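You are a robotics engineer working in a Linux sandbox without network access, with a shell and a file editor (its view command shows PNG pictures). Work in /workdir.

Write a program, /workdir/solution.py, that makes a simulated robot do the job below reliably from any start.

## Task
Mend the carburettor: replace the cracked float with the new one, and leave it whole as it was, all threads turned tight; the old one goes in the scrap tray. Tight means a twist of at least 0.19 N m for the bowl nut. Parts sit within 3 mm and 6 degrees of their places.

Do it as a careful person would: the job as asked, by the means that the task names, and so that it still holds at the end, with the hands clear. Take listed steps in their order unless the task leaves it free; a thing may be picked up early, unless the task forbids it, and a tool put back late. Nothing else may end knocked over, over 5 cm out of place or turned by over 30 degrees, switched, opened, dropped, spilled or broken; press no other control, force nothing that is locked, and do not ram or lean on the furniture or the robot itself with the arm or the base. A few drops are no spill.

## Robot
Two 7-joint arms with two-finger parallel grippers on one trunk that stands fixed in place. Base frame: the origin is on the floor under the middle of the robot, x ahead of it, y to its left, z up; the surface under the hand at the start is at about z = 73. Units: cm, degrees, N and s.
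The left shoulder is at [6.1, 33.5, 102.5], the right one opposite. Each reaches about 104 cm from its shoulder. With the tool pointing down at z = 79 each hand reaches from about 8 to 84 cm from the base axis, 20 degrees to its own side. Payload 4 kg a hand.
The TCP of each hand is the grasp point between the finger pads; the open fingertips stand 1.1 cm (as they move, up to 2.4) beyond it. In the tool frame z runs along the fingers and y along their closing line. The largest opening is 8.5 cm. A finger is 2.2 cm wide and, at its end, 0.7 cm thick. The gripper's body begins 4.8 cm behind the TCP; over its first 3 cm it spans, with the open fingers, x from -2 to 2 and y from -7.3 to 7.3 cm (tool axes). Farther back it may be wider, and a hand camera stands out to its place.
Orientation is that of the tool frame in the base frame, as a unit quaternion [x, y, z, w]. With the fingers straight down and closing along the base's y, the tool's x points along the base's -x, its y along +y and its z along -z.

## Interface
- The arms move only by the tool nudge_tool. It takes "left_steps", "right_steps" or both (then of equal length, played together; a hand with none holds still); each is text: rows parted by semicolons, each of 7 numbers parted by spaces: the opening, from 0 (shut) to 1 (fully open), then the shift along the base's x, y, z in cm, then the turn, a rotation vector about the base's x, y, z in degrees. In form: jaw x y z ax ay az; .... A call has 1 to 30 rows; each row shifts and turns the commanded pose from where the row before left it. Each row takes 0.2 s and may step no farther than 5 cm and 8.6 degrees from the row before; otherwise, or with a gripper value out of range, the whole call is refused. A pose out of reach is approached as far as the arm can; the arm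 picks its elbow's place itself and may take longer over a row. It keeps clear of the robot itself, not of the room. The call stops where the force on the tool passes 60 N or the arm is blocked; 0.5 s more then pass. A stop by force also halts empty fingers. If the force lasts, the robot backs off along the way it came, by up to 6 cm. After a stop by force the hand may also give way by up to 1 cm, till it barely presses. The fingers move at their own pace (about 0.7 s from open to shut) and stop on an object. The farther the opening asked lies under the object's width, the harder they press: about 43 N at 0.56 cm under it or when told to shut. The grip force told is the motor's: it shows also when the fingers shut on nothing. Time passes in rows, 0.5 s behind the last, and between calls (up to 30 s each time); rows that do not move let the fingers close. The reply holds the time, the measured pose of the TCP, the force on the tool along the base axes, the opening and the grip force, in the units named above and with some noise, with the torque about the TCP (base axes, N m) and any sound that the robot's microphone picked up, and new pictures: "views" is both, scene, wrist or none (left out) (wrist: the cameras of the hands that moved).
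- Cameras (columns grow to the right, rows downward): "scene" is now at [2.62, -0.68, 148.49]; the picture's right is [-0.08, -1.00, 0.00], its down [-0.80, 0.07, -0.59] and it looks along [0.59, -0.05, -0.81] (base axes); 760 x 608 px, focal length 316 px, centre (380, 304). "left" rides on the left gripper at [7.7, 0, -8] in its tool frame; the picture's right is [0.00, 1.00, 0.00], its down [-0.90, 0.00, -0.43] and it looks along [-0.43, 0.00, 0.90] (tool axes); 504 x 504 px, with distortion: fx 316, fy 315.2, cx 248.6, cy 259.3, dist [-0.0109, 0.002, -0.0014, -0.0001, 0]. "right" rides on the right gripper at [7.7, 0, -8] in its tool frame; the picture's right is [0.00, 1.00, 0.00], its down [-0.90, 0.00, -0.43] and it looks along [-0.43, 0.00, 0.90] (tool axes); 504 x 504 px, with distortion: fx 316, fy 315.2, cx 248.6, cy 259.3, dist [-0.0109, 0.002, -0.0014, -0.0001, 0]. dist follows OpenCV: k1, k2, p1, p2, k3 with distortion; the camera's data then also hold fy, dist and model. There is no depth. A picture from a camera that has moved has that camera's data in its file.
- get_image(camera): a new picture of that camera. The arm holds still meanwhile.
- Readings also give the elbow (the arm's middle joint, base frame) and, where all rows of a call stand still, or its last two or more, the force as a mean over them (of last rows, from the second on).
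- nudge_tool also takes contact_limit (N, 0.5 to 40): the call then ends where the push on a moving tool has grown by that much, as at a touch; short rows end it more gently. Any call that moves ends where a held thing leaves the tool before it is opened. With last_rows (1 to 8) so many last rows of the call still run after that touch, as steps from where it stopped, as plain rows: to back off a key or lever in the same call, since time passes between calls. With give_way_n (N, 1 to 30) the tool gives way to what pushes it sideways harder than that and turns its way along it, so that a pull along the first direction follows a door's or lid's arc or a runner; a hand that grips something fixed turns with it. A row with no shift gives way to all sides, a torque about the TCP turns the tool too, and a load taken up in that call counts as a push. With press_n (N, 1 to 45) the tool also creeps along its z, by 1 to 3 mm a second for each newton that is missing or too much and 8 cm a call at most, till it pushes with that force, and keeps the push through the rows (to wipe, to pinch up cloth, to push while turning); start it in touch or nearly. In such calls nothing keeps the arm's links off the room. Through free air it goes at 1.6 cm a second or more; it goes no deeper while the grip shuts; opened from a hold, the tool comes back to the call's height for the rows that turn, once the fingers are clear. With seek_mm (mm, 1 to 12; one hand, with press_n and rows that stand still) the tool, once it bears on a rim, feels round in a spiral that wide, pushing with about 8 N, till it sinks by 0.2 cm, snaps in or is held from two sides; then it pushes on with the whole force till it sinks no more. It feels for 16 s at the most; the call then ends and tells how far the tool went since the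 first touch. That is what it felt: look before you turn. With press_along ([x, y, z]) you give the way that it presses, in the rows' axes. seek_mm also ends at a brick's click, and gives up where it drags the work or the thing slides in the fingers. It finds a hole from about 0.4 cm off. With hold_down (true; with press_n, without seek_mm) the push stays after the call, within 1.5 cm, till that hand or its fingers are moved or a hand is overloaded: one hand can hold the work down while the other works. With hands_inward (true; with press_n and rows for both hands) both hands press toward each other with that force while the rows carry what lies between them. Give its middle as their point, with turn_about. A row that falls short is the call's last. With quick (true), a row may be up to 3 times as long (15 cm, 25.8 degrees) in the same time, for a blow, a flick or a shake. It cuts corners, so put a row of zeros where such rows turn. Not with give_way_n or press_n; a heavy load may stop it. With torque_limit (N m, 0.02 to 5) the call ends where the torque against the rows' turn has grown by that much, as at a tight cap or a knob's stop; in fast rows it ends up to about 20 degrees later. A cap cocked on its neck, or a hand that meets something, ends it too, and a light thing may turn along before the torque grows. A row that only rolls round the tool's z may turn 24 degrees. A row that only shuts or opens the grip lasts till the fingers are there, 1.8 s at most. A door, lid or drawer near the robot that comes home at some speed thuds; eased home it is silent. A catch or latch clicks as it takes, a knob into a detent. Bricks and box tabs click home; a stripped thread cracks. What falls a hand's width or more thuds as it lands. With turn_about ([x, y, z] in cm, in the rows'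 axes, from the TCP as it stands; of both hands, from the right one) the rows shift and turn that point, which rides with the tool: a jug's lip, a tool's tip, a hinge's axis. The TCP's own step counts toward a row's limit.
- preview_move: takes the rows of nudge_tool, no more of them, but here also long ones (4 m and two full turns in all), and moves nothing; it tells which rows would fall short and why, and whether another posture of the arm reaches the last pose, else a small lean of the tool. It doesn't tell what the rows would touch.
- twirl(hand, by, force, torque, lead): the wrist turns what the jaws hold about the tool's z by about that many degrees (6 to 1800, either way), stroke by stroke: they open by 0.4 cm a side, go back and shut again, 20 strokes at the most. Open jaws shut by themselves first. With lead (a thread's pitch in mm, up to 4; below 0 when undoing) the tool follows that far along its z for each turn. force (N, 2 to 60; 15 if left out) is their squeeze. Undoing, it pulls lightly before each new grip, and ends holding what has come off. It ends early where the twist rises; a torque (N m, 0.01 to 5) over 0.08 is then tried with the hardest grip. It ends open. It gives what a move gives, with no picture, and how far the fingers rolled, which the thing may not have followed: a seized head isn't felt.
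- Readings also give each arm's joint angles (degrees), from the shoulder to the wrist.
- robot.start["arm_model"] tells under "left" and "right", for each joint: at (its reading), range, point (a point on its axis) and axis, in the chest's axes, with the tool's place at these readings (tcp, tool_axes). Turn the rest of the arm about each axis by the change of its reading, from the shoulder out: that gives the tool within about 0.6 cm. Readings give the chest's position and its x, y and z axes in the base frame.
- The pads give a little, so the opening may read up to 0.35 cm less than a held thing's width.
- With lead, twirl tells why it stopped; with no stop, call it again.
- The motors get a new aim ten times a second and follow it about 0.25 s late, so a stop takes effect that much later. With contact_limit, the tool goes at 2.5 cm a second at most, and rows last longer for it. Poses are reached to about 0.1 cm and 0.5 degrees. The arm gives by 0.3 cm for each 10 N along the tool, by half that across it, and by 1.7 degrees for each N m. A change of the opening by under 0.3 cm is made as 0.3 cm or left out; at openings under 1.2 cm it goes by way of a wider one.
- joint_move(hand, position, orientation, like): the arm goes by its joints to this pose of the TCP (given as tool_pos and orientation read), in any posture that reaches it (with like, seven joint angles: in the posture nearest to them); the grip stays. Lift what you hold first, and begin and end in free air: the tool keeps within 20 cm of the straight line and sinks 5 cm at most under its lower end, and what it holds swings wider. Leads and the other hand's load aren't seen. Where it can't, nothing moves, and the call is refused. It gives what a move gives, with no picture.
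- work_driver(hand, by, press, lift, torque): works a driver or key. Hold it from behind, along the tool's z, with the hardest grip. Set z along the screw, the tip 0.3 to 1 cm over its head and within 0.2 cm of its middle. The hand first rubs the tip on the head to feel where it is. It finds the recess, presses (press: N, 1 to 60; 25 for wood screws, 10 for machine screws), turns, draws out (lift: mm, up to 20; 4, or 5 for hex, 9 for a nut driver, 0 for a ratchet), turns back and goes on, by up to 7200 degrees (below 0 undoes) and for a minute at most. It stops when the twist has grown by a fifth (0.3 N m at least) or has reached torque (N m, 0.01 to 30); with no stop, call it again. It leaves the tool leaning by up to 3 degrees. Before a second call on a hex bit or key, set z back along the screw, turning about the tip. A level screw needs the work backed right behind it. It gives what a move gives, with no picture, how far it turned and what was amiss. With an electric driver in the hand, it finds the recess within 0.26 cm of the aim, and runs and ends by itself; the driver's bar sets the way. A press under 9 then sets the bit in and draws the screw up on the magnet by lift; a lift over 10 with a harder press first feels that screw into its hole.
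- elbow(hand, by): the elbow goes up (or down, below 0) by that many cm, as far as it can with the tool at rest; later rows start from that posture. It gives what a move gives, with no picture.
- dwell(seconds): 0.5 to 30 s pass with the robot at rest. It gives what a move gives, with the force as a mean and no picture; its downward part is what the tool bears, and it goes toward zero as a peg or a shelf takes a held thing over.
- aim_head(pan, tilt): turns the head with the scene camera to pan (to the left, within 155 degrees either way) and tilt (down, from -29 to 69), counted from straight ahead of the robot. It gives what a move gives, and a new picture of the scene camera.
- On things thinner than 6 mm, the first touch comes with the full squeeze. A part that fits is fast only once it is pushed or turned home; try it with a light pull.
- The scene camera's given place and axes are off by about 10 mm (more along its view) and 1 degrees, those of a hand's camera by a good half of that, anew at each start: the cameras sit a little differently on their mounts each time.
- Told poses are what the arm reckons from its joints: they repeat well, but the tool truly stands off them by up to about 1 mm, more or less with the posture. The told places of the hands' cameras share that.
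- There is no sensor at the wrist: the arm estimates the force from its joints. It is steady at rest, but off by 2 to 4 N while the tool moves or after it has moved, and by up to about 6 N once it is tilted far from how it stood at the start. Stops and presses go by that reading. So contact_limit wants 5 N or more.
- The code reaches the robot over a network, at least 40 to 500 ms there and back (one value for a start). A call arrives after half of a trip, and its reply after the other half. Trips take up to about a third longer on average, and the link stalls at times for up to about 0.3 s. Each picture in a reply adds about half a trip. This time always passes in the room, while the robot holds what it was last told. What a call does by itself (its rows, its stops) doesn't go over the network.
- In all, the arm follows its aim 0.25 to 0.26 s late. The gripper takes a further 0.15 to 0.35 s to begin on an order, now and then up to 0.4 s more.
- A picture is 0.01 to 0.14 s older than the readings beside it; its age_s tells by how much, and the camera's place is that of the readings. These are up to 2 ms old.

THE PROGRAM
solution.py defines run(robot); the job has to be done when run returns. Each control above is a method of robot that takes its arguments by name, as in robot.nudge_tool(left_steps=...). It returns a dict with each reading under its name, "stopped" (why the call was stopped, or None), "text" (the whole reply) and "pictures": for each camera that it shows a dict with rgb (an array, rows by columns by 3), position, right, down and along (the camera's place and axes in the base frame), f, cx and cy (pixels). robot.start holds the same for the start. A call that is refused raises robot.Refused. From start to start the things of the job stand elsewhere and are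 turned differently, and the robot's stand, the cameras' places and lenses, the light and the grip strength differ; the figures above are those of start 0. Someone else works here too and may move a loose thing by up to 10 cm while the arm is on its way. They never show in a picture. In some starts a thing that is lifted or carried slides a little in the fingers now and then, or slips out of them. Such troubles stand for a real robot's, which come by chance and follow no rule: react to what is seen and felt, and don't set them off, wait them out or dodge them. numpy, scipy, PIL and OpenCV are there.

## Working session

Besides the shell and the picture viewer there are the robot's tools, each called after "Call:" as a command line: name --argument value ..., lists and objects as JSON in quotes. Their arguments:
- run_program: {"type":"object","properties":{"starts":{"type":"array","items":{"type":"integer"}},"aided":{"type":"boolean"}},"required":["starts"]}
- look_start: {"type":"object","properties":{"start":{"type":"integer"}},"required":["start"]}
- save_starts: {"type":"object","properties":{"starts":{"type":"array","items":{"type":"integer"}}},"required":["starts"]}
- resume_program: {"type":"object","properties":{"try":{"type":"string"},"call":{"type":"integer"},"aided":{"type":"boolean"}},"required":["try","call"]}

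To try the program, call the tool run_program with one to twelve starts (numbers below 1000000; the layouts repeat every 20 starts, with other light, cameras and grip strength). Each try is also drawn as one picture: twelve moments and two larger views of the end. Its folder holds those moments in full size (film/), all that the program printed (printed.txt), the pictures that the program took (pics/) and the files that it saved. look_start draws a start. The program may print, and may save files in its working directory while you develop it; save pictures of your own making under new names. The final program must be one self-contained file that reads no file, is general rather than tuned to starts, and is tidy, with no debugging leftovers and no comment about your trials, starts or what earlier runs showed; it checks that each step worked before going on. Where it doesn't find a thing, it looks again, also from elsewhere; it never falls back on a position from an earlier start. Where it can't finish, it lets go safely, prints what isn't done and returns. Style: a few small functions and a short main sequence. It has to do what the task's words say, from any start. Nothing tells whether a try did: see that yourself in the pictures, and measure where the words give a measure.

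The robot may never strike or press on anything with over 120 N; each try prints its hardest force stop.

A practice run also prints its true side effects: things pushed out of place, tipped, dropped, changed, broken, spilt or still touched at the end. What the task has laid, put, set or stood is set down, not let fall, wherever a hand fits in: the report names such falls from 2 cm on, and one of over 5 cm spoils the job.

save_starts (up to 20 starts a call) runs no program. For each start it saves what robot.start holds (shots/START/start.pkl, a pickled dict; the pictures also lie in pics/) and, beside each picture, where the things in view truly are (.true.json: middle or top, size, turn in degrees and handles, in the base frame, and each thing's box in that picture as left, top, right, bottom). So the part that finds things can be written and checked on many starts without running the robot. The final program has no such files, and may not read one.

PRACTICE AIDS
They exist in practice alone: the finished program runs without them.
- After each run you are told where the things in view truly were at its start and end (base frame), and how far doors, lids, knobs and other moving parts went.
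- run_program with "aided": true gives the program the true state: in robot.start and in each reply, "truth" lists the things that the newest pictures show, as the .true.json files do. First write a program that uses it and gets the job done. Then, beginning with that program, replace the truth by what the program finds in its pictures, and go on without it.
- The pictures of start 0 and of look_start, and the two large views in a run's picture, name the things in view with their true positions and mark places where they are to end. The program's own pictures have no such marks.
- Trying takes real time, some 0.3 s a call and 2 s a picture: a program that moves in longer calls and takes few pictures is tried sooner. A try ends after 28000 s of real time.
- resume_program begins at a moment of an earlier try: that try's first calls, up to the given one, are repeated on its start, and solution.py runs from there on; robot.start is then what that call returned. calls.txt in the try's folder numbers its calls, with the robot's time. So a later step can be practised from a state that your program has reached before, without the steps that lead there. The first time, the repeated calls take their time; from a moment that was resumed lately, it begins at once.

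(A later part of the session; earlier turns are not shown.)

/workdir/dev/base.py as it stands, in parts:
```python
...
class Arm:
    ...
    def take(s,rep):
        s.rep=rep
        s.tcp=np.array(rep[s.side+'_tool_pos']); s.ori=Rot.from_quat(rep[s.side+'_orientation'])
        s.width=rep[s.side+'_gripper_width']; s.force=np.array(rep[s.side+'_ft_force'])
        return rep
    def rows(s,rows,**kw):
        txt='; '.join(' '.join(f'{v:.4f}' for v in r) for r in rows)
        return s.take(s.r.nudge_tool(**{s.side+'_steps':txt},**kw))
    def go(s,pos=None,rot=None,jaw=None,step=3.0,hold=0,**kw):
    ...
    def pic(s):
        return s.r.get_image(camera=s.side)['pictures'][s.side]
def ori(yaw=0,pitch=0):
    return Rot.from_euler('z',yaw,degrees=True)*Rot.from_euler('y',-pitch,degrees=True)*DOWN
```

```bash
cd /workdir; ls -R runs/002_start0; cat runs/002_start0/calls.txt | cut -c1-200; cat > dev/mont.py <<'EOF'
import sys,glob
from PIL import Image
def mont(files,out,cols=3,scale=1.0,rot=0,crop=None):
    ims=[Image.open(f).convert('RGB') for f in files]
    if crop: ims=[i.crop(crop) for i in ims]
    ims=[i.rotate(rot).resize((int(i.width*scale),int(i.height*scale)),Image.LANCZOS) for i in ims]
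    w=max(i.width for i in ims);h=max(i.height for i in ims)
    W=Image.new('RGB',(w*cols,h*((len(ims)+cols-1)//cols)))
    for k,i in enumerate(ims): W.paste(i,((k%cols)*w,(k//cols)*h))
    W.save(out)
if __name__=='__main__':
    mont(sys.argv[4:],'/tmp/m.png',int(sys.argv[1]),float(sys.argv[2]),int(sys.argv[3]))
EOF
python3 dev/mont.py 4 1 180 $(ls runs/002_start0/pics/*right.png | tail -8)
```

```text
runs/002_start0:
calls.txt
film
film.png
pics
printed.txt
solution.py

runs/002_start0/film:
00_0s.png
01_0s.png
02_5s.png
03_5s.png
04_5s.png
05_11s.png
06_11s.png
07_18s.png
08_18s.png
09_18s.png
10_20s.png
11_20s.png

runs/002_start0/pics:
000_left.json
000_left.png
000_right.json
000_right.png
000_scene.json
000_scene.png
004_right.json
004_right.png
006_right.json
006_right.png
008_right.json
008_right.png
011_right.json
011_right.png
013_right.json
013_right.png
015_right.json
015_right.png
018_right.json
018_right.png
020_right.json
020_right.png
1 2.2 s nudge_tool
2 5.3 s nudge_tool
3 5.5 s get_image
4 7.2 s nudge_tool
5 7.4 s get_image
6 8.8 s nudge_tool
7 9.0 s get_image
8 10.6 s nudge_tool
9 10.8 s get_image
10 13.6 s nudge_tool
11 13.8 s get_image
12 15.2 s nudge_tool
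13 15.5 s get_image
14 17.9 s nudge_tool
15 18.1 s get_image
16 19.9 s nudge_tool
17 20.1 s get_image
```

View /tmp/m.png

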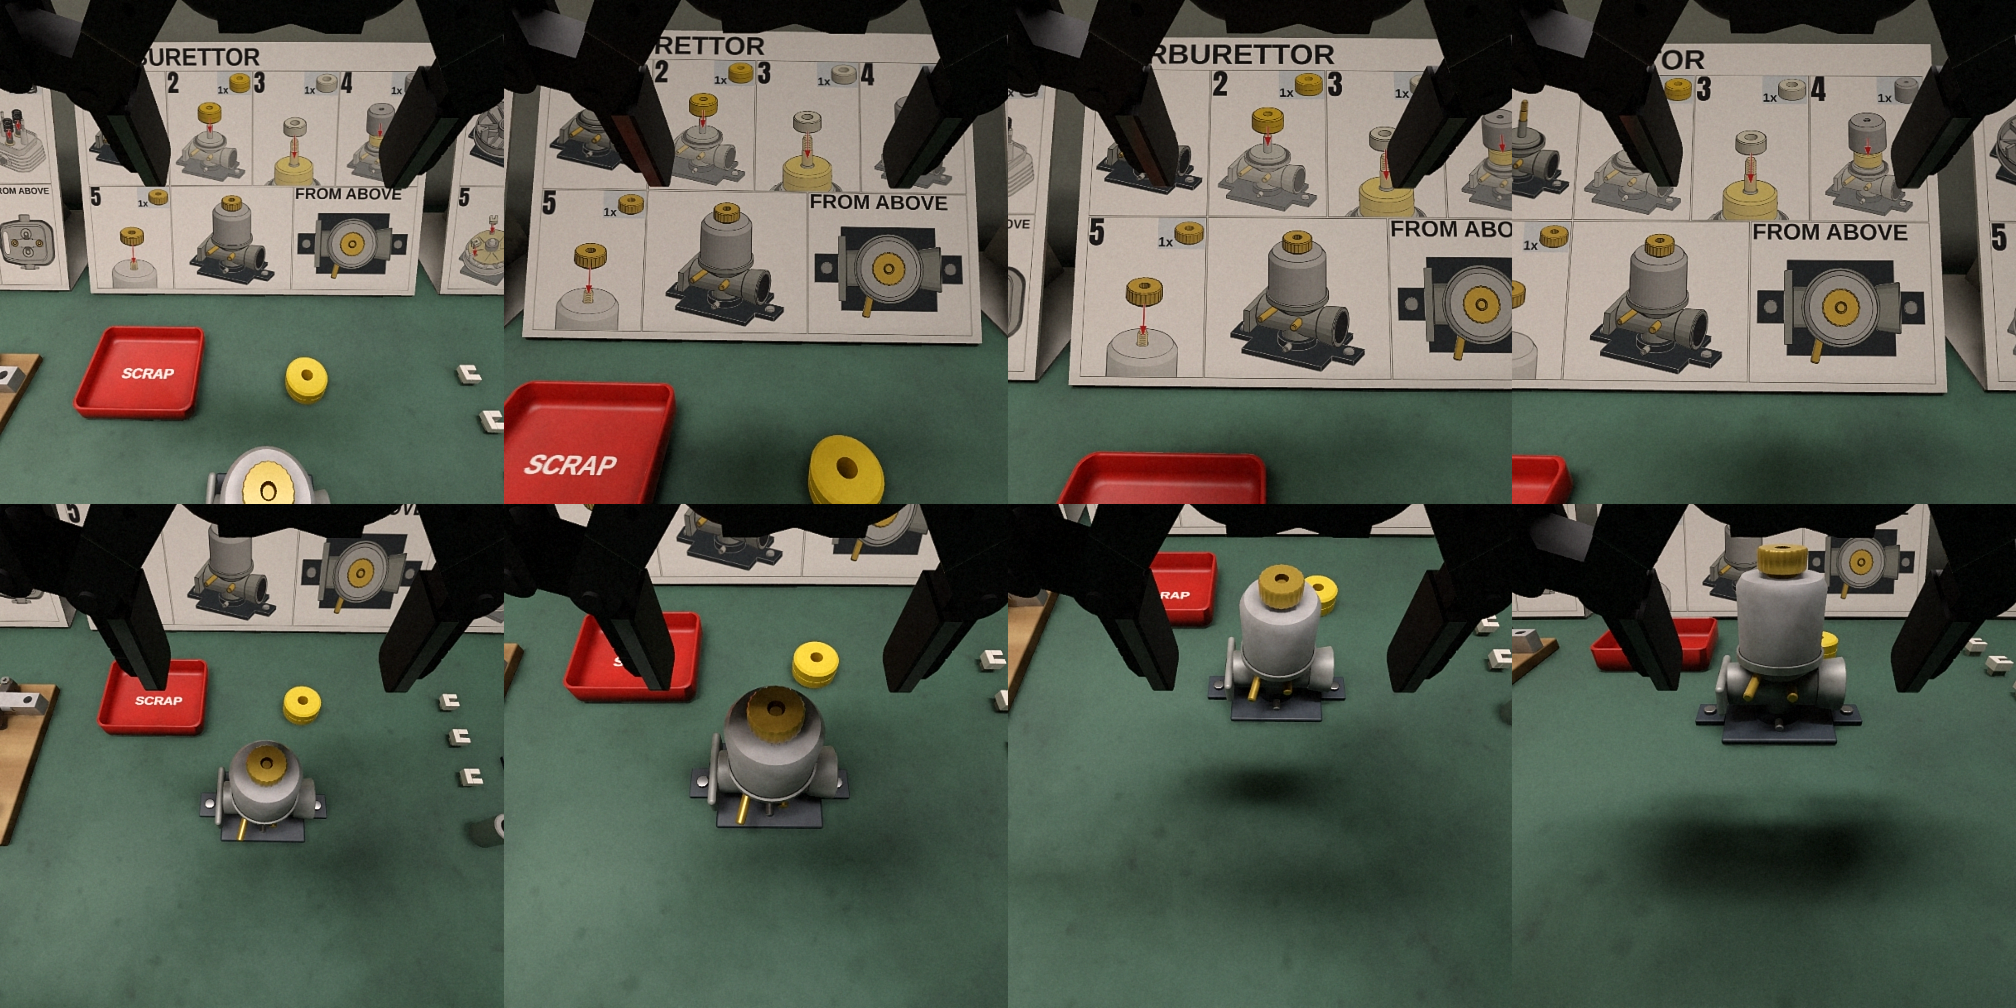

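```bash
cd /workdir; python3 -c "
from PIL import Image
P='runs/002_start0/pics/'
a=Image.open(P+'008_right.png').rotate(180).crop((60,40,460,400)).resize((1000,900),Image.LANCZOS)
b=Image.open(P+'011_right.png').rotate(180).crop((0,40,440,400)).resize((1100,900),Image.LANCZOS)
W=Image.new('RGB',(2100,900));W.paste(a,(0,0));W.paste(b,(1000,0));W.save('/tmp/m.png')
"
```

```text
(no output)
```

View /tmp/m.png

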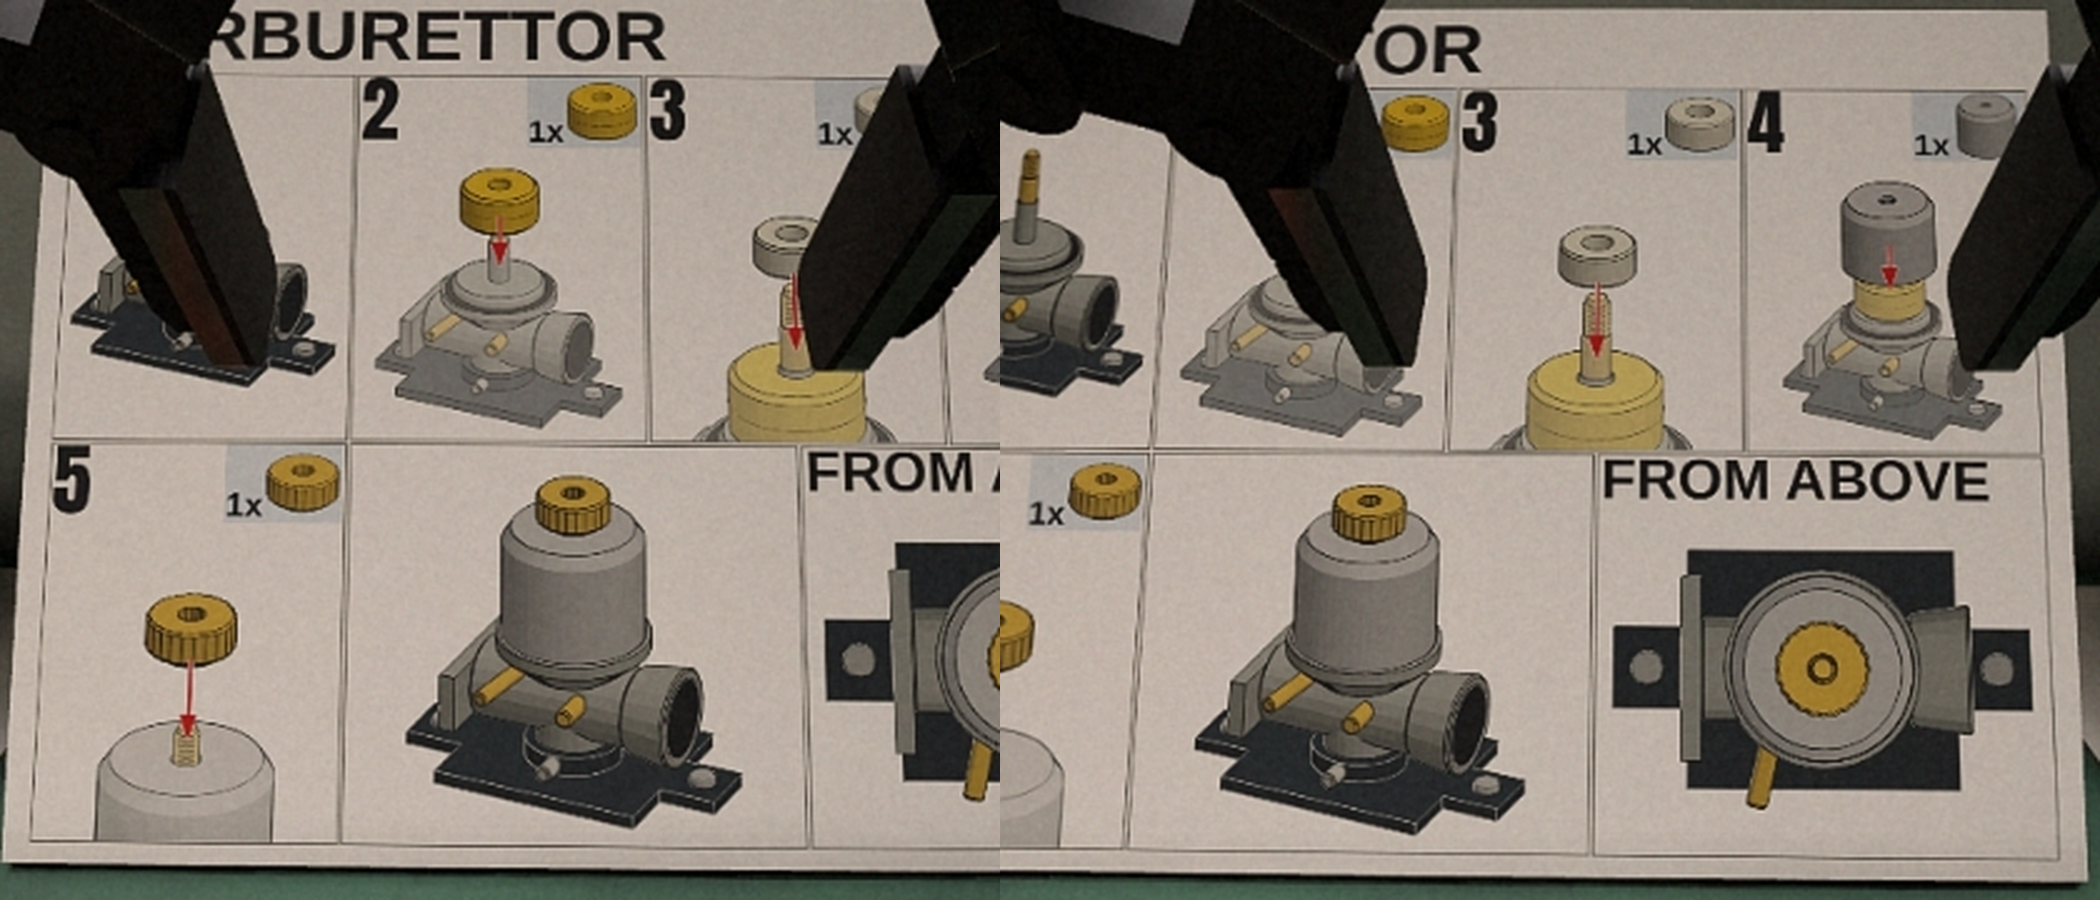

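```bash
cd /workdir; cat >> dev/base.py <<'EOF'
def truth(rep,names=('float','bowl','collar','retain','clip','ring')):
    for t in rep.get('truth',[]):
        if any(n in t['name'] for n in names) and 'spring' not in t['name']: print('   T',{k:v for k,v in t.items() if k!='box'})
def brief(rep,side='right'):
    print('\n'.join(l for l in rep['text'].split('\n') if not l.startswith(('left' if side=='right' else 'right','chest','head'))))
EOF
cat dev/base.py > solution.py; cat >> solution.py <<'EOF'
def run(robot):
    R=Arm(robot,'right')
    R.go([46,-10,85],ori())
    for w in (8.5,5.4,4.0,2.8,1.5,0):
        R.go([46,-10,76.2],ori(),jaw=w/8.5,hold=5)
        rep=R.rows([[R.jaw,0,0,-0.1,0,0,0]]*25,contact_limit=6)
        print(w,R.width,R.tcp,R.force,rep['stopped'])
    R.go([46,-10,92],ori(),jaw=0.5)
    R.go([59.2,-5,92],ori())
    R.go([59.2,-5,85.6],ori(),step=1)
    R.go([59.2,-5,85.6],ori(),step=1)
    R.pic()
    rep=R.take(robot.twirl(hand='right',by=-360,force=40,torque=0.6,lead=-1.0)); brief(rep)
    rep=robot.get_image(camera='right'); truth(rep)
    rep=R.take(robot.twirl(hand='right',by=-360,force=15,lead=-1.0)); brief(rep)
    rep=robot.get_image(camera='right'); truth(rep)
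EOF
```

```text
(no output)
```

Call:
run_program --starts '[0]' --aided true

```text
start 0: the program ran to its end; ended at 153 s after 22 calls; force stops 0; side effects: none; picture: runs/003_start0/film.png
truly, at the start (base frame, cm): new float middle [70.4, -9.2, 74.0], turned 51.0 degrees; float bowl middle [59.2, -5.0, 80.7], turned -90.0 degrees; bowl nut middle [59.2, -5.0, 83.6], turned -90.0 degrees; scrap tray top [71.2, 7.0, 73.4], turned -90.0 degrees; flange nut middle [57.9, 21.0, 74.8], turned -90.0 degrees; stem seal middle [57.9, 25.5, 74.8], turned -90.0 degrees; variator boss middle [56.7, -26.0, 74.9], turned -90.0 degrees; outer valve spring middle [63.6, 25.0, 75.9], turned -90.0 degrees; spring seat middle [57.9, 30.3, 75.2], turned -90.0 degrees; inner valve spring middle [63.6, 30.3, 75.9], turned -90.0 degrees; plate slide middle [62.2, -25.9, 73.8], turned -90.0 degrees; rocker carrier middle [69.5, 23.2, 75.1], turned -90.0 degrees; scrap tray middle [71.2, 7.0, 74.2], turned -90.0 degrees
truly, at the end (base frame, cm): new float middle [70.4, -9.2, 74.0], turned 51.0 degrees; float bowl middle [59.2, -5.0, 80.7], turned -90.0 degrees; bowl nut middle [59.2, -5.0, 83.6], turned -118.0 degrees; scrap tray top [71.2, 7.0, 73.4], turned -90.0 degrees; scrap tray middle [71.2, 7.0, 74.2], turned -90.0 degrees; variator boss middle [56.7, -26.0, 74.9], turned -90.0 degrees; plate slide middle [62.2, -25.9, 73.8], turned -90.0 degrees; plate slide middle [66.7, -25.9, 73.8], turned -90.0 degrees; plate slide middle [71.2, -25.9, 73.8], turned -90.0 degrees; flange nut middle [57.9, 21.0, 74.8], turned -90.0 degrees; rocker carrier middle [69.5, 23.2, 75.1], turned -90.0 degrees; outer valve spring middle [63.6, 25.0,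 75.9], turned -90.0 degrees; leaflet middle [91.7, -3.5, 86.3], turned -90.0 degrees; stem seal middle [57.9, 25.5, 74.8], turned -90.0 degrees; spring seat middle [57.9, 30.3, 75.2], turned -90.0 degrees; inner valve spring middle [63.6, 30.3, 75.9], turned -90.0 degrees
-10.01  76.22] [0. 0. 0.] w 1.53 F [ 0.1 -0.2 -0.2] None
1.5 1.53 [ 45.96 -10.08  75.42] [-0.3 -0.5  0.5] stopped in row 12 (right hand): the force on the tool changed by as much as was asked; the commanded pose now lies on the row's line, as far along as the tool got
go [ 46.  -10.   76.2] -> [46.01 -9.97 76.21] [0. 0. 0.] w 0.0 F [ 0.8  0.2 -0.7] None
0 0.0 [46.   -9.93 75.4 ] [0.4 1.1 1.6] stopped in row 12 (right hand): the force on the tool changed by as much as was asked; the commanded pose now lies on the row's line, as far along as the tool got
go [ 46. -10.  92.] -> [ 45.96 -10.04  92.06] [ 0.   -0.11  0.  ] w 4.25 F [0.9 1.  0.6] None
go [59.2 -5.  92. ] -> [59.34 -4.94 91.97] [0.   0.34 0.  ] w 4.25 F [-0.1 -0.2 -0.5] None
go [59.2 -5.  85.6] -> [59.19 -5.06 85.55] [0.11 0.11 0.  ] w 4.25 F [0.5 1.4 0.8] None
go [59.2 -5.  85.6] -> [59.13 -4.96 85.66] [ 0.   -0.34  0.  ] w 4.25 F [0.6 0.4 0.5] None
t: 87.9
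right_tool_pos: [59.16, -5.03, 85.74]
right_orientation: [0.009, 1.0, -0.005, 0.003]
right_ft_force: [1.5, 1.1, 0.5]
right_mean force: [1.35, 1.22, 0.42]
right_ft_torque: [-0.22, 0.17, 0.07]
right_gripper_width: 4.11
right_gripper_force: 0.0
right_joint angles: [8.6, 56.7, -45.3, 65.5, 39.3, 72.4, 127.4]
right_elbow: [40.6, -28.49, 126.0]
fingers rolled: -360.0
strokes: 3
   T {'name': 'new float', 'centre': [70.4, -9.2, 74.0], 'size': [4.0, 4.0, 2.1], 'yaw': 51.0, 'tilt': 0, 'foot_top_z': [73.0, 75.1]}
   T {'name': 'float bowl', 'centre': [59.2, -5.0, 80.7], 'size': [5.4, 5.4, 4.4], 'yaw': -90.0, 'tilt': 0, 'foot_top_z': [78.5, 82.9]}
   T {'name': 'bowl nut', 'centre': [59.2, -5.0, 83.6], 'size': [2.8, 2.8, 1.4], 'yaw': -121.0, 'tilt': 0, 'foot_top_z': [82.9, 84.3]}
t: 153.0
right_tool_pos: [59.18, -5.02, 85.81]
right_orientation: [0.007, 1.0, 0.002, 0.005]
right_ft_force: [1.0, 1.8, 2.5]
right_mean force: [0.87, 1.66, 2.5]
right_ft_torque: [-0.23, 0.23, 0.02]
right_gripper_width: 4.11
right_gripper_force: 0.0
right_joint angles: [9.4, 55.0, -41.4, 66.5, 35.4, 69.8, 129.7]
right_elbow: [39.89, -28.11, 126.88]
fingers rolled: -360.0
strokes: 7
   T {'name': 'new float', 'centre': [70.4, -9.2, 74.0], 'size': [4.0, 4.0, 2.1], 'yaw': 51.0, 'tilt': 0, 'foot_top_z': [73.0, 75.1]}
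   T {'name': 'float bowl', 'centre': [59.2, -5.0, 80.7], 'size': [5.4, 5.4, 4.4], 'yaw': -90.0, 'tilt': 0, 'foot_top_z': [78.5, 82.9]}
   T {'name': 'bowl nut', 'centre': [59.2, -5.0, 83.6], 'size': [2.8, 2.8, 1.4], 'yaw': -118.0, 'tilt': 0, 'foot_top_z': [82.9, 84.3]}
```

```bash
cd /workdir; cat runs/003_start0/printed.txt | head -30 | cut -c1-150; cat runs/003_start0/calls.txt | tail -8; python3 dev/mont.py 3 1.3 180 $(ls runs/003_start0/pics/*right.png | tail -3)
```

```text
go [ 46. -10.  85.] -> [45.9  -9.97 84.96] [ 0.   -0.11  0.  ] w 8.53 F [ 0.3 -0.3 -0.5] None
go [ 46.  -10.   76.2] -> [ 46.02 -10.    76.23] [ 0.   -0.11 -0.11] w 8.53 F [0.1 1.  1.5] None
8.5 8.53 [46.04 -9.99 74.05] [1.2 2.2 1.4] stopped in row 25 (right hand): the force on the tool changed by as much as was asked; the commanded pose n
go [ 46.  -10.   76.2] -> [ 45.97 -10.07  76.21] [ 0.   -0.11 -0.11] w 5.44 F [ 0.9  0.6 -0.3] None
5.4 5.44 [46.02 -9.97 75.02] [1.7 0.9 1.2] stopped in row 16 (right hand): the force on the tool changed by as much as was asked; the commanded pose n
go [ 46.  -10.   76.2] -> [ 45.95 -10.09  76.19] [-0.11  0.    0.46] w 4.05 F [ 0.4  1.9 -0.1] None
4.0 4.05 [ 45.98 -10.04  75.25] [0.8 1.4 0.9] stopped in row 13 (right hand): the force on the tool changed by as much as was asked; the commanded pos
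go [ 46.  -10.   76.2] -> [ 46.01 -10.06  76.14] [0. 0. 0.] w 2.86 F [ 1.6  1.5 -0.6] None
2.8 2.86 [46.02 -9.99 75.37] [0.3 1.5 0.6] stopped in row 11 (right hand): the force on the tool changed by as much as was asked; the commanded pose n
go [ 46.  -10.   76.2] -> [ 45.99 -10.01  76.22] [0. 0. 0.] w 1.53 F [ 0.1 -0.2 -0.2] None
1.5 1.53 [ 45.96 -10.08  75.42] [-0.3 -0.5  0.5] stopped in row 12 (right hand): the force on the tool changed by as much as was asked; the commanded 
go [ 46.  -10.   76.2] -> [46.01 -9.97 76.21] [0. 0. 0.] w 0.0 F [ 0.8  0.2 -0.7] None
0 0.0 [46.   -9.93 75.4 ] [0.4 1.1 1.6] stopped in row 12 (right hand): the force on the tool changed by as much as was asked; the commanded pose now 
go [ 46. -10.  92.] -> [ 45.96 -10.04  92.06] [ 0.   -0.11  0.  ] w 4.25 F [0.9 1.  0.6] None
go [59.2 -5.  92. ] -> [59.34 -4.94 91.97] [0.   0.34 0.  ] w 4.25 F [-0.1 -0.2 -0.5] None
go [59.2 -5.  85.6] -> [59.19 -5.06 85.55] [0.11 0.11 0.  ] w 4.25 F [0.5 1.4 0.8] None
go [59.2 -5.  85.6] -> [59.13 -4.96 85.66] [ 0.   -0.34  0.  ] w 4.25 F [0.6 0.4 0.5] None
t: 87.9
right_tool_pos: [59.16, -5.03, 85.74]
right_orientation: [0.009, 1.0, -0.005, 0.003]
right_ft_force: [1.5, 1.1, 0.5]
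right_mean force: [1.35, 1.22, 0.42]
right_ft_torque: [-0.22, 0.17, 0.07]
right_gripper_width: 4.11
right_gripper_force: 0.0
right_joint angles: [8.6, 56.7, -45.3, 65.5, 39.3, 72.4, 127.4]
right_elbow: [40.6, -28.49, 126.0]
fingers rolled: -360.0
strokes: 3
   T {'name': 'new float', 'centre': [70.4, -9.2, 74.0], 'size': [4.0, 4.0, 2.1], 'yaw': 51.0, 'tilt': 0, 'foot_top_z': [73.0, 75.1]}
15 40.8 s nudge_tool
16 42.9 s nudge_tool
17 43.8 s nudge_tool
18 44.0 s get_image
19 87.9 s twirl
20 88.1 s get_image
21 153.0 s twirl
22 153.2 s get_image
```

View /tmp/m.png

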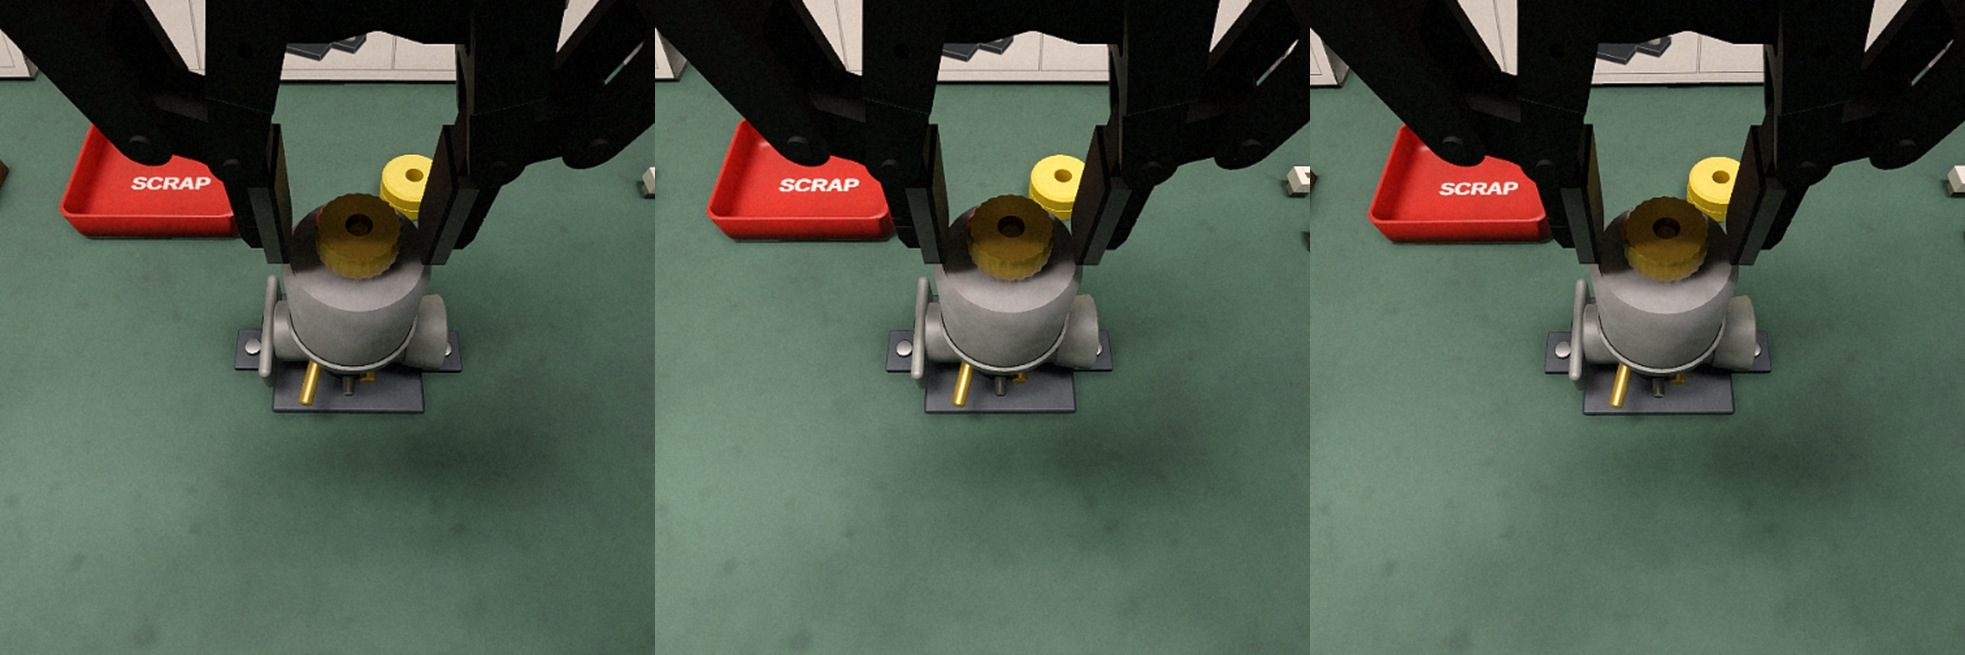

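```bash
cd /workdir; cat dev/base.py > solution.py; cat >> solution.py <<'EOF'
def st(R,robot,tag):
    r=R.rep
    rep=robot.get_image(camera='right')
    n=[t for t in rep['truth'] if t['name']=='bowl nut']
    print(tag,'t',r['t'],R.tcp,'w',R.width,r['right_gripper_force'],'F',R.force,'T',r['right_ft_torque'],r['right_joint angles'],r['stopped'],[(t['centre'],t['yaw']) for t in n])
def run(robot):
    R=Arm(robot,'right')
    R.go([59.2,-5,85.45],ori(),step=1)
    R.jaw=0; R.rows([[0,0,0,0,0,0,0]]*3); st(R,robot,'shut')
    for k in range(3):
        R.rows([[0,0,0,0,0,0,5]]*4); st(R,robot,'ccw20')
    R.rows([[.45,0,0,0,0,0,0]]*2+[[.45,0,0,0,0,0,-20]]*3); st(R,robot,'back')
    R.rows([[0,0,0,0,0,0,0]]*3); st(R,robot,'shut')
    for k in range(3):
        R.rows([[0,0,0,0,0,0,-5]]*4,torque_limit=0.3); st(R,robot,'cw20')
    print(R.rep['text'])
EOF
```

```text
(no output)
```

Call:
resume_program --try "runs/003_start0" --call 18 --aided true

```text
start 0: the program ran to its end; ended at 63 s after 19 calls; force stops 0; side effects: carb nut is still touched; picture: runs/004_start0/film.png
truly, at the start (base frame, cm): new float middle [70.4, -9.2, 74.0], turned 51.0 degrees; float bowl middle [59.2, -5.0, 80.7], turned -90.0 degrees; bowl nut middle [59.2, -5.0, 83.6], turned -90.0 degrees; scrap tray top [71.2, 7.0, 73.4], turned -90.0 degrees; flange nut middle [57.9, 21.0, 74.8], turned -90.0 degrees; stem seal middle [57.9, 25.5, 74.8], turned -90.0 degrees; variator boss middle [56.7, -26.0, 74.9], turned -90.0 degrees; outer valve spring middle [63.6, 25.0, 75.9], turned -90.0 degrees; spring seat middle [57.9, 30.3, 75.2], turned -90.0 degrees; inner valve spring middle [63.6, 30.3, 75.9], turned -90.0 degrees; plate slide middle [62.2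, -25.9, 73.8], turned -90.0 degrees; rocker carrier middle [69.5, 23.2, 75.1], turned -90.0 degrees; scrap tray middle [71.2, 7.0, 74.2], turned -90.0 degrees
truly, at the end (base frame, cm): new float middle [70.4, -9.2, 74.0], turned 51.0 degrees; float bowl middle [59.2, -5.0, 80.7], turned -90.0 degrees; bowl nut middle [59.2, -5.0, 83.6], turned -87.0 degrees; scrap tray top [71.2, 7.0, 73.4], turned -90.0 degrees; scrap tray middle [71.2, 7.0, 74.2], turned -90.0 degrees; variator boss middle [56.7, -26.0, 74.9], turned -90.0 degrees; plate slide middle [62.2, -25.9, 73.8], turned -90.0 degrees; plate slide middle [66.7, -25.9, 73.8], turned -90.0 degrees; plate slide middle [71.2, -25.9, 73.8], turned -90.0 degrees; flange nut middle [57.9, 21.0, 74.8], turned -90.0 degrees; rocker carrier middle [69.5, 23.2, 75.1], turned -90.0 degrees; outer valve spring middle [63.6, 25.0, 75.9], turned -90.0 degrees; leaflet middle [91.7, -3.5, 86.3], turned -90.0 degrees; stem seal middle [57.9, 25.5, 74.8], turned -90.0 degrees; spring seat middle [57.9, 30.3, 75.2], turned -90.0 degrees; inner valve spring middle [63.6, 30.3, 75.9], turned -90.0 degrees
.5 1.6 0.2] None
shut t 46.7 [59.18 -5.04 85.47] w 2.75 42.9 F [0.1 1.3 1.6] T [-0.29, 0.14, 0.0] [5.4, 60.2, -54.3, 65.3, 46.6, 75.5, 125.0] None [([59.2, -5.0, 83.6], -90.0)]
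ccw20 t 48.5 [59.18 -5.04 85.47] w 2.75 43.0 F [-0.4  0.2  0.8] T [0.01, 0.07, 0.05] [4.6, 61.4, -57.4, 65.2, 49.4, 76.9, 143.3] None [([59.2, -5.0, 83.6], -70.0)]
ccw20 t 50.4 [59.18 -5.05 85.47] w 2.75 43.0 F [0.4 0.3 0.5] T [-0.08, 0.05, 0.05] [3.6, 63.1, -61.6, 65.1, 53.0, 78.9, 161.7] None [([59.2, -5.0, 83.6], -50.0)]
ccw20 t 52.3 [59.19 -5.06 85.48] w 2.75 43.0 F [0.7 0.7 3. ] T [-0.14, 0.13, 0.01] [1.0, 72.1, -80.9, 64.8, 70.0, 89.9, 175.5] None [([59.2, -5.0, 83.6], -30.0)]
back t 55.2 [59.26 -5.03 85.45] w 3.84 0.1 F [1.  0.8 0.1] T [-0.12, 0.11, -0.06] [8.8, 56.7, -43.8, 65.0, 37.4, 71.8, 129.4] None [([59.2, -5.0, 83.6], -30.0)]
shut t 57.2 [59.23 -5.02 85.41] w 2.75 42.9 F [0.6 1.6 0. ] T [-0.09, 0.02, -0.06] [8.8, 56.8, -43.9, 65.1, 37.5, 71.9, 129.5] None [([59.2, -5.0, 83.6], -30.0)]
cw20 t 59.0 [59.23 -5.03 85.4 ] w 2.75 42.7 F [1.  1.3 0.4] T [-0.09, 0.08, 0.02] [10.2, 55.5, -39.6, 65.2, 33.7, 70.4, 111.5] None [([59.2, -5.0, 83.6], -51.0)]
cw20 t 60.8 [59.22 -5.04 85.4 ] w 2.75 42.4 F [1.  0.6 0. ] T [-0.09, 0.05, -0.11] [11.8, 54.3, -35.2, 65.4, 29.8, 69.1, 93.9] None [([59.2, -5.0, 83.6], -70.0)]
cw20 t 63.0 [59.22 -5.07 85.41] w 2.75 42.9 F [ 0.1 -0.1  2. ] T [-0.06, -0.03, -0.17] [13.2, 53.3, -31.4, 65.6, 26.4, 67.9, 78.8] stopped in row 4 (right hand): the torque grew by the amount asked; the commanded pose is now the measured one [([59.2, -5.0, 83.6], -87.0)]
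t: 63.0
left_tool_pos: [44.12, 12.78, 109.01]
left_orientation: [0.003, 1.0, 0.0, 0.004]
left_ft_force: [-0.4, -0.1, 0.9]
left_ft_torque: [-0.17, -0.06, 0.08]
left_gripper_width: 8.53
left_gripper_force: 0.0
left_joint angles: [7.4, 18.6, -29.6, 78.5, 9.3, 84.9, 143.9]
left_elbow: [19.1, 31.9, 142.51]
right_tool_pos: [59.22, -5.07, 85.41]
right_orientation: [0.479, 0.878, 0.0, -0.003]
right_ft_force: [0.1, -0.1, 2.0]
right_ft_torque: [-0.06, -0.03, -0.17]
right_gripper_width: 2.75
right_gripper_force: 42.9
right_joint angles: [13.2, 53.3, -31.4, 65.6, 26.4, 67.9, 78.8]
right_elbow: [38.81, -25.9, 127.9]
right joints allow a turn about the tool's z of: [300.0, -110.0]
chest position: [0.0, -0.0, 102.47]
chest axes: [[1.0, 0.0, 0.0], [0.0, 1.0, 0.0], [0.0, 0.0, 1.0]]
head pan, tilt: [-4.7, 53.7]
stopped in row 4 (right hand): the torque grew by the amount asked; the commanded pose is now the measured one
```

```bash
cd /workdir; cat dev/base.py > solution.py; cat >> solution.py <<'EOF'
def st(R,robot,tag):
    r=R.rep
    rep=robot.get_image(camera='right')
    n=[t for t in rep['truth'] if t['name']=='bowl nut']
    print(tag,'t',r['t'],R.tcp,'w',R.width,r['right_gripper_force'],'F',R.force,'T',r['right_ft_torque'],r['right_joint angles'][-1],r['stopped'],[(t['centre'],t['foot_top_z'],t['yaw']) for t in n])
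def run(robot):
    R=Arm(robot,'right')
    for k in range(8):
        R.go([59.2,-5,85.45],ori(-180+.1),jaw=.45) if k else (R.go([59.2,-5,85.45],ori(-90),jaw=.45),R.go([59.2,-5,85.45],ori(-180+.1),jaw=.45))
        R.rows([[0,0,0,0,0,0,0]]*3)
        R.rows([[0,0,0,0,0,0,18]]*10+[[0]*7]*3); st(R,robot,'ccw')
        R.rows([[.45,0,0,0,0,0,0]]*2+[[.45,0,0,0,0,0,-18]]*10)
EOF
```

```text
(no output)
```

Call:
resume_program --try "runs/003_start0" --call 18 --aided true

```text
start 0: the program ran to its end; ended at 138 s after 41 calls; force stops 0; side effects: none; picture: runs/005_start0/film.png
truly, at the start (base frame, cm): new float middle [70.4, -9.2, 74.0], turned 51.0 degrees; float bowl middle [59.2, -5.0, 80.7], turned -90.0 degrees; bowl nut middle [59.2, -5.0, 83.6], turned -90.0 degrees; scrap tray top [71.2, 7.0, 73.4], turned -90.0 degrees; flange nut middle [57.9, 21.0, 74.8], turned -90.0 degrees; stem seal middle [57.9, 25.5, 74.8], turned -90.0 degrees; variator boss middle [56.7, -26.0, 74.9], turned -90.0 degrees; outer valve spring middle [63.6, 25.0, 75.9], turned -90.0 degrees; spring seat middle [57.9, 30.3, 75.2], turned -90.0 degrees; inner valve spring middle [63.6, 30.3, 75.9], turned -90.0 degrees; plate slide middle [62.2, -25.9, 73.8], turned -90.0 degrees; rocker carrier middle [69.5, 23.2, 75.1], turned -90.0 degrees; scrap tray middle [71.2, 7.0, 74.2], turned -90.0 degrees
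truly, at the end (base frame, cm): new float middle [70.4, -9.2, 74.0], turned 51.0 degrees; float bowl middle [59.2, -5.0, 80.7], turned -90.0 degrees; bowl nut middle [59.2, -5.0, 84.0], turned -85.0 degrees; scrap tray top [71.2, 7.0, 73.4], turned -90.0 degrees; scrap tray middle [71.2, 7.0, 74.2], turned -90.0 degrees; variator boss middle [56.7, -26.0, 74.9], turned -90.0 degrees; plate slide middle [62.2, -25.9, 73.8], turned -90.0 degrees; flange nut middle [57.9, 21.0, 74.8], turned -90.0 degrees; rocker carrier middle [69.5, 23.2, 75.1], turned -90.0 degrees; outer valve spring middle [63.6, 25.0, 75.9], turned -90.0 degrees; leaflet middle [91.7, -3.5, 86.3], turned -90.0 degrees; stem seal middle [57.9, 25.5, 74.8], turned -90.0 degrees; spring seat middle [57.9, 30.3, 75.2], turned -90.0 degrees; inner valve spring middle [63.6, 30.3, 75.9], turned -90.0 degrees; spring retainer middle [69.7, 30.7, 74.8], turned -90.0 degrees
go [59.2  -5.   85.45] -> [59.11 -4.95 85.34] [ 0.32  0.   -0.32] w 3.84 F [ 1.6 -0.2 -0.1] None
go [59.2  -5.   85.45] -> [59.27 -4.96 85.51] [0.   0.   0.24] w 3.84 F [ 0.5  1.  -0.4] None
ccw t 56.4 [59.14 -5.04 85.57] w 2.75 43.0 F [-4.1 -2.1  2.2] T [-0.09, 0.04, -0.1] 119.3 None [([59.2, -5.0, 83.6], [82.9, 84.3], 90.0)]
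go [59.2  -5.   85.45] -> [59.3  -5.04 85.48] [-0.34 -0.23  0.13] w 3.84 F [ 0.1 -0.2  0. ] None
ccw t 67.3 [59.13 -5.05 85.56] w 2.75 42.7 F [-5.1 -0.3  3.8] T [0.04, 0.03, -0.03] 119.2 None [([59.2, -5.0, 83.7], [83.0, 84.4], -89.0)]
go [59.2  -5.   85.45] -> [59.29 -5.14 85.38] [-0.23 -0.11  0.01] w 3.84 F [ 0.8  0.5 -0.5] None
ccw t 78.4 [59.13 -5.06 85.43] w 2.75 42.6 F [-3.6  1.6  0.6] T [0.04, -0.08, -0.07] 118.9 None [([59.2, -5.0, 83.7], [83.0, 84.4], 91.0)]
go [59.2  -5.   85.45] -> [59.17 -5.03 85.52] [ 0.34 -0.11  0.13] w 3.81 F [ 1.2  0.5 -0.6] None
ccw t 89.0 [59.24 -5.02 85.55] w 2.75 42.6 F [-2.1  0.9  2.4] T [-0.25, 0.06, -0.04] 119.6 None [([59.2, -5.0, 83.8], [83.1, 84.5], -88.0)]
go [59.2  -5.   85.45] -> [59.19 -5.05 85.48] [-0.23  0.11  0.01] w 3.84 F [0.4 0.6 0.2] None
ccw t 99.4 [59.18 -5.05 85.5 ] w 2.75 42.9 F [-3.9 -0.7  1.3] T [0.1, -0.21, -0.05] 119.1 None [([59.2, -5.0, 83.8], [83.1, 84.5], 91.0)]
go [59.2  -5.   85.45] -> [59.28 -5.06 85.44] [0.11 0.   0.24] w 3.81 F [1.3 1.3 0.3] None
ccw t 109.8 [59.14 -5.03 85.51] w 2.75 42.9 F [-4.1  0.6  0.2] T [-0.15, 0.12, -0.06] 118.9 None [([59.2, -5.0, 83.9], [83.2, 84.6], -88.0)]
go [59.2  -5.   85.45] -> [59.23 -4.99 85.47] [-0.23 -0.34  0.24] w 3.81 F [0.1 1.2 1. ] None
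ccw t 121.6 [59.16 -5.03 85.52] w 2.75 42.2 F [-4.3 -0.3  0.6] T [-0.12, -0.06, 0.03] 119.3 None [([59.2, -5.0, 83.9], [83.2, 84.6], 93.0)]
go [59.2  -5.   85.45] -> [59.25 -4.99 85.4 ] [0.   0.   0.01] w 3.81 F [0.9 0.3 0.6] None
ccw t 132.9 [59.17 -5.04 85.48] w 2.72 42.7 F [-4.4  1.1  0.4] T [0.09, 0.06, -0.19] 119.4 None [([59.2, -5.0, 84.0], [83.3, 84.7], -86.0)]
```

```bash
cd /workdir; cat $(ls -d runs/* | tail -1)/printed.txt | cut -c1-200
```

```text
go [59.2  -5.   85.45] -> [59.11 -4.95 85.34] [ 0.32  0.   -0.32] w 3.84 F [ 1.6 -0.2 -0.1] None
go [59.2  -5.   85.45] -> [59.27 -4.96 85.51] [0.   0.   0.24] w 3.84 F [ 0.5  1.  -0.4] None
ccw t 56.4 [59.14 -5.04 85.57] w 2.75 43.0 F [-4.1 -2.1  2.2] T [-0.09, 0.04, -0.1] 119.3 None [([59.2, -5.0, 83.6], [82.9, 84.3], 90.0)]
go [59.2  -5.   85.45] -> [59.3  -5.04 85.48] [-0.34 -0.23  0.13] w 3.84 F [ 0.1 -0.2  0. ] None
ccw t 67.3 [59.13 -5.05 85.56] w 2.75 42.7 F [-5.1 -0.3  3.8] T [0.04, 0.03, -0.03] 119.2 None [([59.2, -5.0, 83.7], [83.0, 84.4], -89.0)]
go [59.2  -5.   85.45] -> [59.29 -5.14 85.38] [-0.23 -0.11  0.01] w 3.84 F [ 0.8  0.5 -0.5] None
ccw t 78.4 [59.13 -5.06 85.43] w 2.75 42.6 F [-3.6  1.6  0.6] T [0.04, -0.08, -0.07] 118.9 None [([59.2, -5.0, 83.7], [83.0, 84.4], 91.0)]
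go [59.2  -5.   85.45] -> [59.17 -5.03 85.52] [ 0.34 -0.11  0.13] w 3.81 F [ 1.2  0.5 -0.6] None
ccw t 89.0 [59.24 -5.02 85.55] w 2.75 42.6 F [-2.1  0.9  2.4] T [-0.25, 0.06, -0.04] 119.6 None [([59.2, -5.0, 83.8], [83.1, 84.5], -88.0)]
go [59.2  -5.   85.45] -> [59.19 -5.05 85.48] [-0.23  0.11  0.01] w 3.84 F [0.4 0.6 0.2] None
ccw t 99.4 [59.18 -5.05 85.5 ] w 2.75 42.9 F [-3.9 -0.7  1.3] T [0.1, -0.21, -0.05] 119.1 None [([59.2, -5.0, 83.8], [83.1, 84.5], 91.0)]
go [59.2  -5.   85.45] -> [59.28 -5.06 85.44] [0.11 0.   0.24] w 3.81 F [1.3 1.3 0.3] None
ccw t 109.8 [59.14 -5.03 85.51] w 2.75 42.9 F [-4.1  0.6  0.2] T [-0.15, 0.12, -0.06] 118.9 None [([59.2, -5.0, 83.9], [83.2, 84.6], -88.0)]
go [59.2  -5.   85.45] -> [59.23 -4.99 85.47] [-0.23 -0.34  0.24] w 3.81 F [0.1 1.2 1. ] None
ccw t 121.6 [59.16 -5.03 85.52] w 2.75 42.2 F [-4.3 -0.3  0.6] T [-0.12, -0.06, 0.03] 119.3 None [([59.2, -5.0, 83.9], [83.2, 84.6], 93.0)]
go [59.2  -5.   85.45] -> [59.25 -4.99 85.4 ] [0.   0.   0.01] w 3.81 F [0.9 0.3 0.6] None
ccw t 132.9 [59.17 -5.04 85.48] w 2.72 42.7 F [-4.4  1.1  0.4] T [0.09, 0.06, -0.19] 119.4 None [([59.2, -5.0, 84.0], [83.3, 84.7], -86.0)]
```

```bash
cd /workdir; cat dev/base.py > solution.py; cat >> solution.py <<'EOF'
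def st(R,robot,tag):
    r=R.rep
    rep=robot.get_image(camera='right')
    n=[t for t in rep['truth'] if t['name']=='bowl nut']
    print(tag,'t',r['t'],R.tcp,'w',R.width,r['right_gripper_force'],'F',R.force,'T',r['right_ft_torque'],r['right_joint angles'][-1],r['stopped'],[(t['centre'],t['foot_top_z'],t['yaw'],t['tilt']) for t in n])
def run(robot):
    R=Arm(robot,'right')
    for k in range(14):
        z=85.45+.4+0.05*k
        R.go([59.2,-5,z],ori(-180+.1),jaw=.45)
        R.rows([[0,0,0,0,0,0,0]]*3)
        R.rows([[0,0,0,0.005,0,0,18]]*10+[[0]*7]*3); st(R,robot,'ccw')
        R.rows([[0,0,0,0.1,0,0,0]]*3+[[0]*7]*3); print('  pull',R.tcp,R.force,R.rep['stopped'])
        if R.force[2]>-3:
            R.rows([[0,0,0,0.1,0,0,0]]*10,contact_limit=8); st(R,robot,'lift')
            if not R.rep['stopped']: break
        else: R.rows([[0,0,0,-0.1,0,0,0]]*3)
        R.rows([[.45,0,0,0,0,0,0]]*2+[[.45,0,0,0,0,0,-18]]*10)
    R.go([59.2,-5,90],ori()); st(R,robot,'up')
EOF
```

```text
(no output)
```

Call:
resume_program --try "runs/005_start0" --call 59 --aided true

```text
start 0: the program ran to its end; ended at 194 s after 30 calls; force stops 0; side effects: none; picture: runs/006_start0/film.png
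truly, at the start (base frame, cm): new float middle [70.4, -9.2, 74.0], turned 51.0 degrees; float bowl middle [59.2, -5.0, 80.7], turned -90.0 degrees; bowl nut middle [59.2, -5.0, 83.6], turned -90.0 degrees; scrap tray top [71.2, 7.0, 73.4], turned -90.0 degrees; flange nut middle [57.9, 21.0, 74.8], turned -90.0 degrees; stem seal middle [57.9, 25.5, 74.8], turned -90.0 degrees; variator boss middle [56.7, -26.0, 74.9], turned -90.0 degrees; outer valve spring middle [63.6, 25.0, 75.9], turned -90.0 degrees; spring seat middle [57.9, 30.3, 75.2], turned -90.0 degrees; inner valve spring middle [63.6, 30.3, 75.9], turned -90.0 degrees; plate slide middle [62.2, -25.9, 73.8], turned -90.0 degrees; rocker carrier middle [69.5, 23.2, 75.1], turned -90.0 degrees; scrap tray middle [71.2, 7.0, 74.2], turned -90.0 degrees
truly, at the end (base frame, cm): new float middle [70.4, -9.2, 74.0], turned 51.0 degrees; float bowl middle [59.2, -5.0, 80.7], turned -90.0 degrees; bowl nut middle [59.2, -5.0, 84.2], turned -71.0 degrees; scrap tray top [71.2, 7.0, 73.4], turned -90.0 degrees; scrap tray middle [71.2, 7.0, 74.2], turned -90.0 degrees; variator boss middle [56.7, -26.0, 74.9], turned -90.0 degrees; plate slide middle [62.2, -25.9, 73.8], turned -90.0 degrees; plate slide middle [66.7, -25.9, 73.8], turned -90.0 degrees; plate slide middle [71.2, -25.9, 73.8], turned -90.0 degrees; flange nut middle [57.9, 21.0, 74.8], turned -90.0 degrees; leaflet middle [91.7, -3.5, 86.3], turned -90.0 degrees; outer valve spring middle [63.6, 25.0, 75.9], turned -90.0 degrees; rocker carrier middle [69.5, 23.2, 75.1], turned -90.0 degrees; stem seal middle [57.9, 25.5, 74.8], turned -90.0 degrees; inner valve spring middle [63.6, 30.3, 75.9], turned -90.0 degrees; spring seat middle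 [57.9, 30.3, 75.2], turned -90.0 degrees
go [59.2  -5.   85.85] -> [59.24 -5.05 85.87] [ 0.23 -0.11  0.13] w 3.81 F [0.8 0.4 0. ] None
ccw t 144.4 [59.16 -5.06 85.93] w 2.75 42.6 F [-2.7  2.9  0.1] T [-0.2, 0.09, -0.11] 119.2 None [([59.2, -5.0, 84.0], [83.3, 84.7], 95.0, 0)]
  pull [59.16 -5.05 85.93] [-1.5  4.  -4.2] None
go [59.2 -5.  85.9] -> [59.23 -5.16 85.88] [0.34 0.   0.36] w 3.84 F [0.2 2.1 0.5] None
ccw t 158.6 [59.18 -5.04 85.86] w 2.72 43.0 F [ 1.   5.6 -3.1] T [-0.12, 0.12, -0.05] 119.3 None [([59.2, -5.0, 84.1], [83.4, 84.8], -84.0, 0)]
  pull [59.19 -5.04 85.86] [ 2.4  7.  -7.6] None
go [59.2  -5.   85.95] -> [59.15 -5.09 85.96] [ 0.11  0.   -0.21] w 3.84 F [1.3 1.  0.3] None
ccw t 173.3 [59.23 -5.05 86.05] w 2.72 43.2 F [-0.6  0.8 -1.4] T [0.08, 0.07, -0.05] 119.0 None [([59.2, -5.0, 84.1], [83.4, 84.8], 98.0, 0)]
  pull [59.23 -5.05 86.05] [ 0.2  0.3 -9.4] None
go [59.2 -5.  86. ] -> [59.24 -5.08 85.96] [0.   0.   0.36] w 3.81 F [ 1.7 -0.3  0.1] None
ccw t 186.8 [59.19 -5.08 86.06] w 2.72 42.6 F [-2.4  3.   0.9] T [-0.1, 0.12, -0.1] 119.6 None [([59.2, -5.0, 84.2], [83.5, 84.9], -82.0, 0)]
  pull [59.21 -5.07 86.31] [-1.4  2.3  0.1] None
lift t 191.8 [59.23 -5.11 87.38] w 2.72 42.4 F [ 0.  -0.4  1. ] T [-0.07, -0.11, -0.14] 119.8 None [([59.3, -5.1, 85.5], [84.8, 86.2], -82.0, 0)]
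go [59.2 -5.  90. ] -> [59.27 -5.   89.97] [0.   0.   0.34] w 3.81 F [1.  0.6 1.1] None
up t 193.5 [59.27 -5.   89.97] w 3.81 0.0 F [1.  0.6 1.1] T [-0.04, 0.07, -0.03] 121.2 None [([59.2, -5.0, 84.2], [83.5, 84.9], -71.0, 0)]
```

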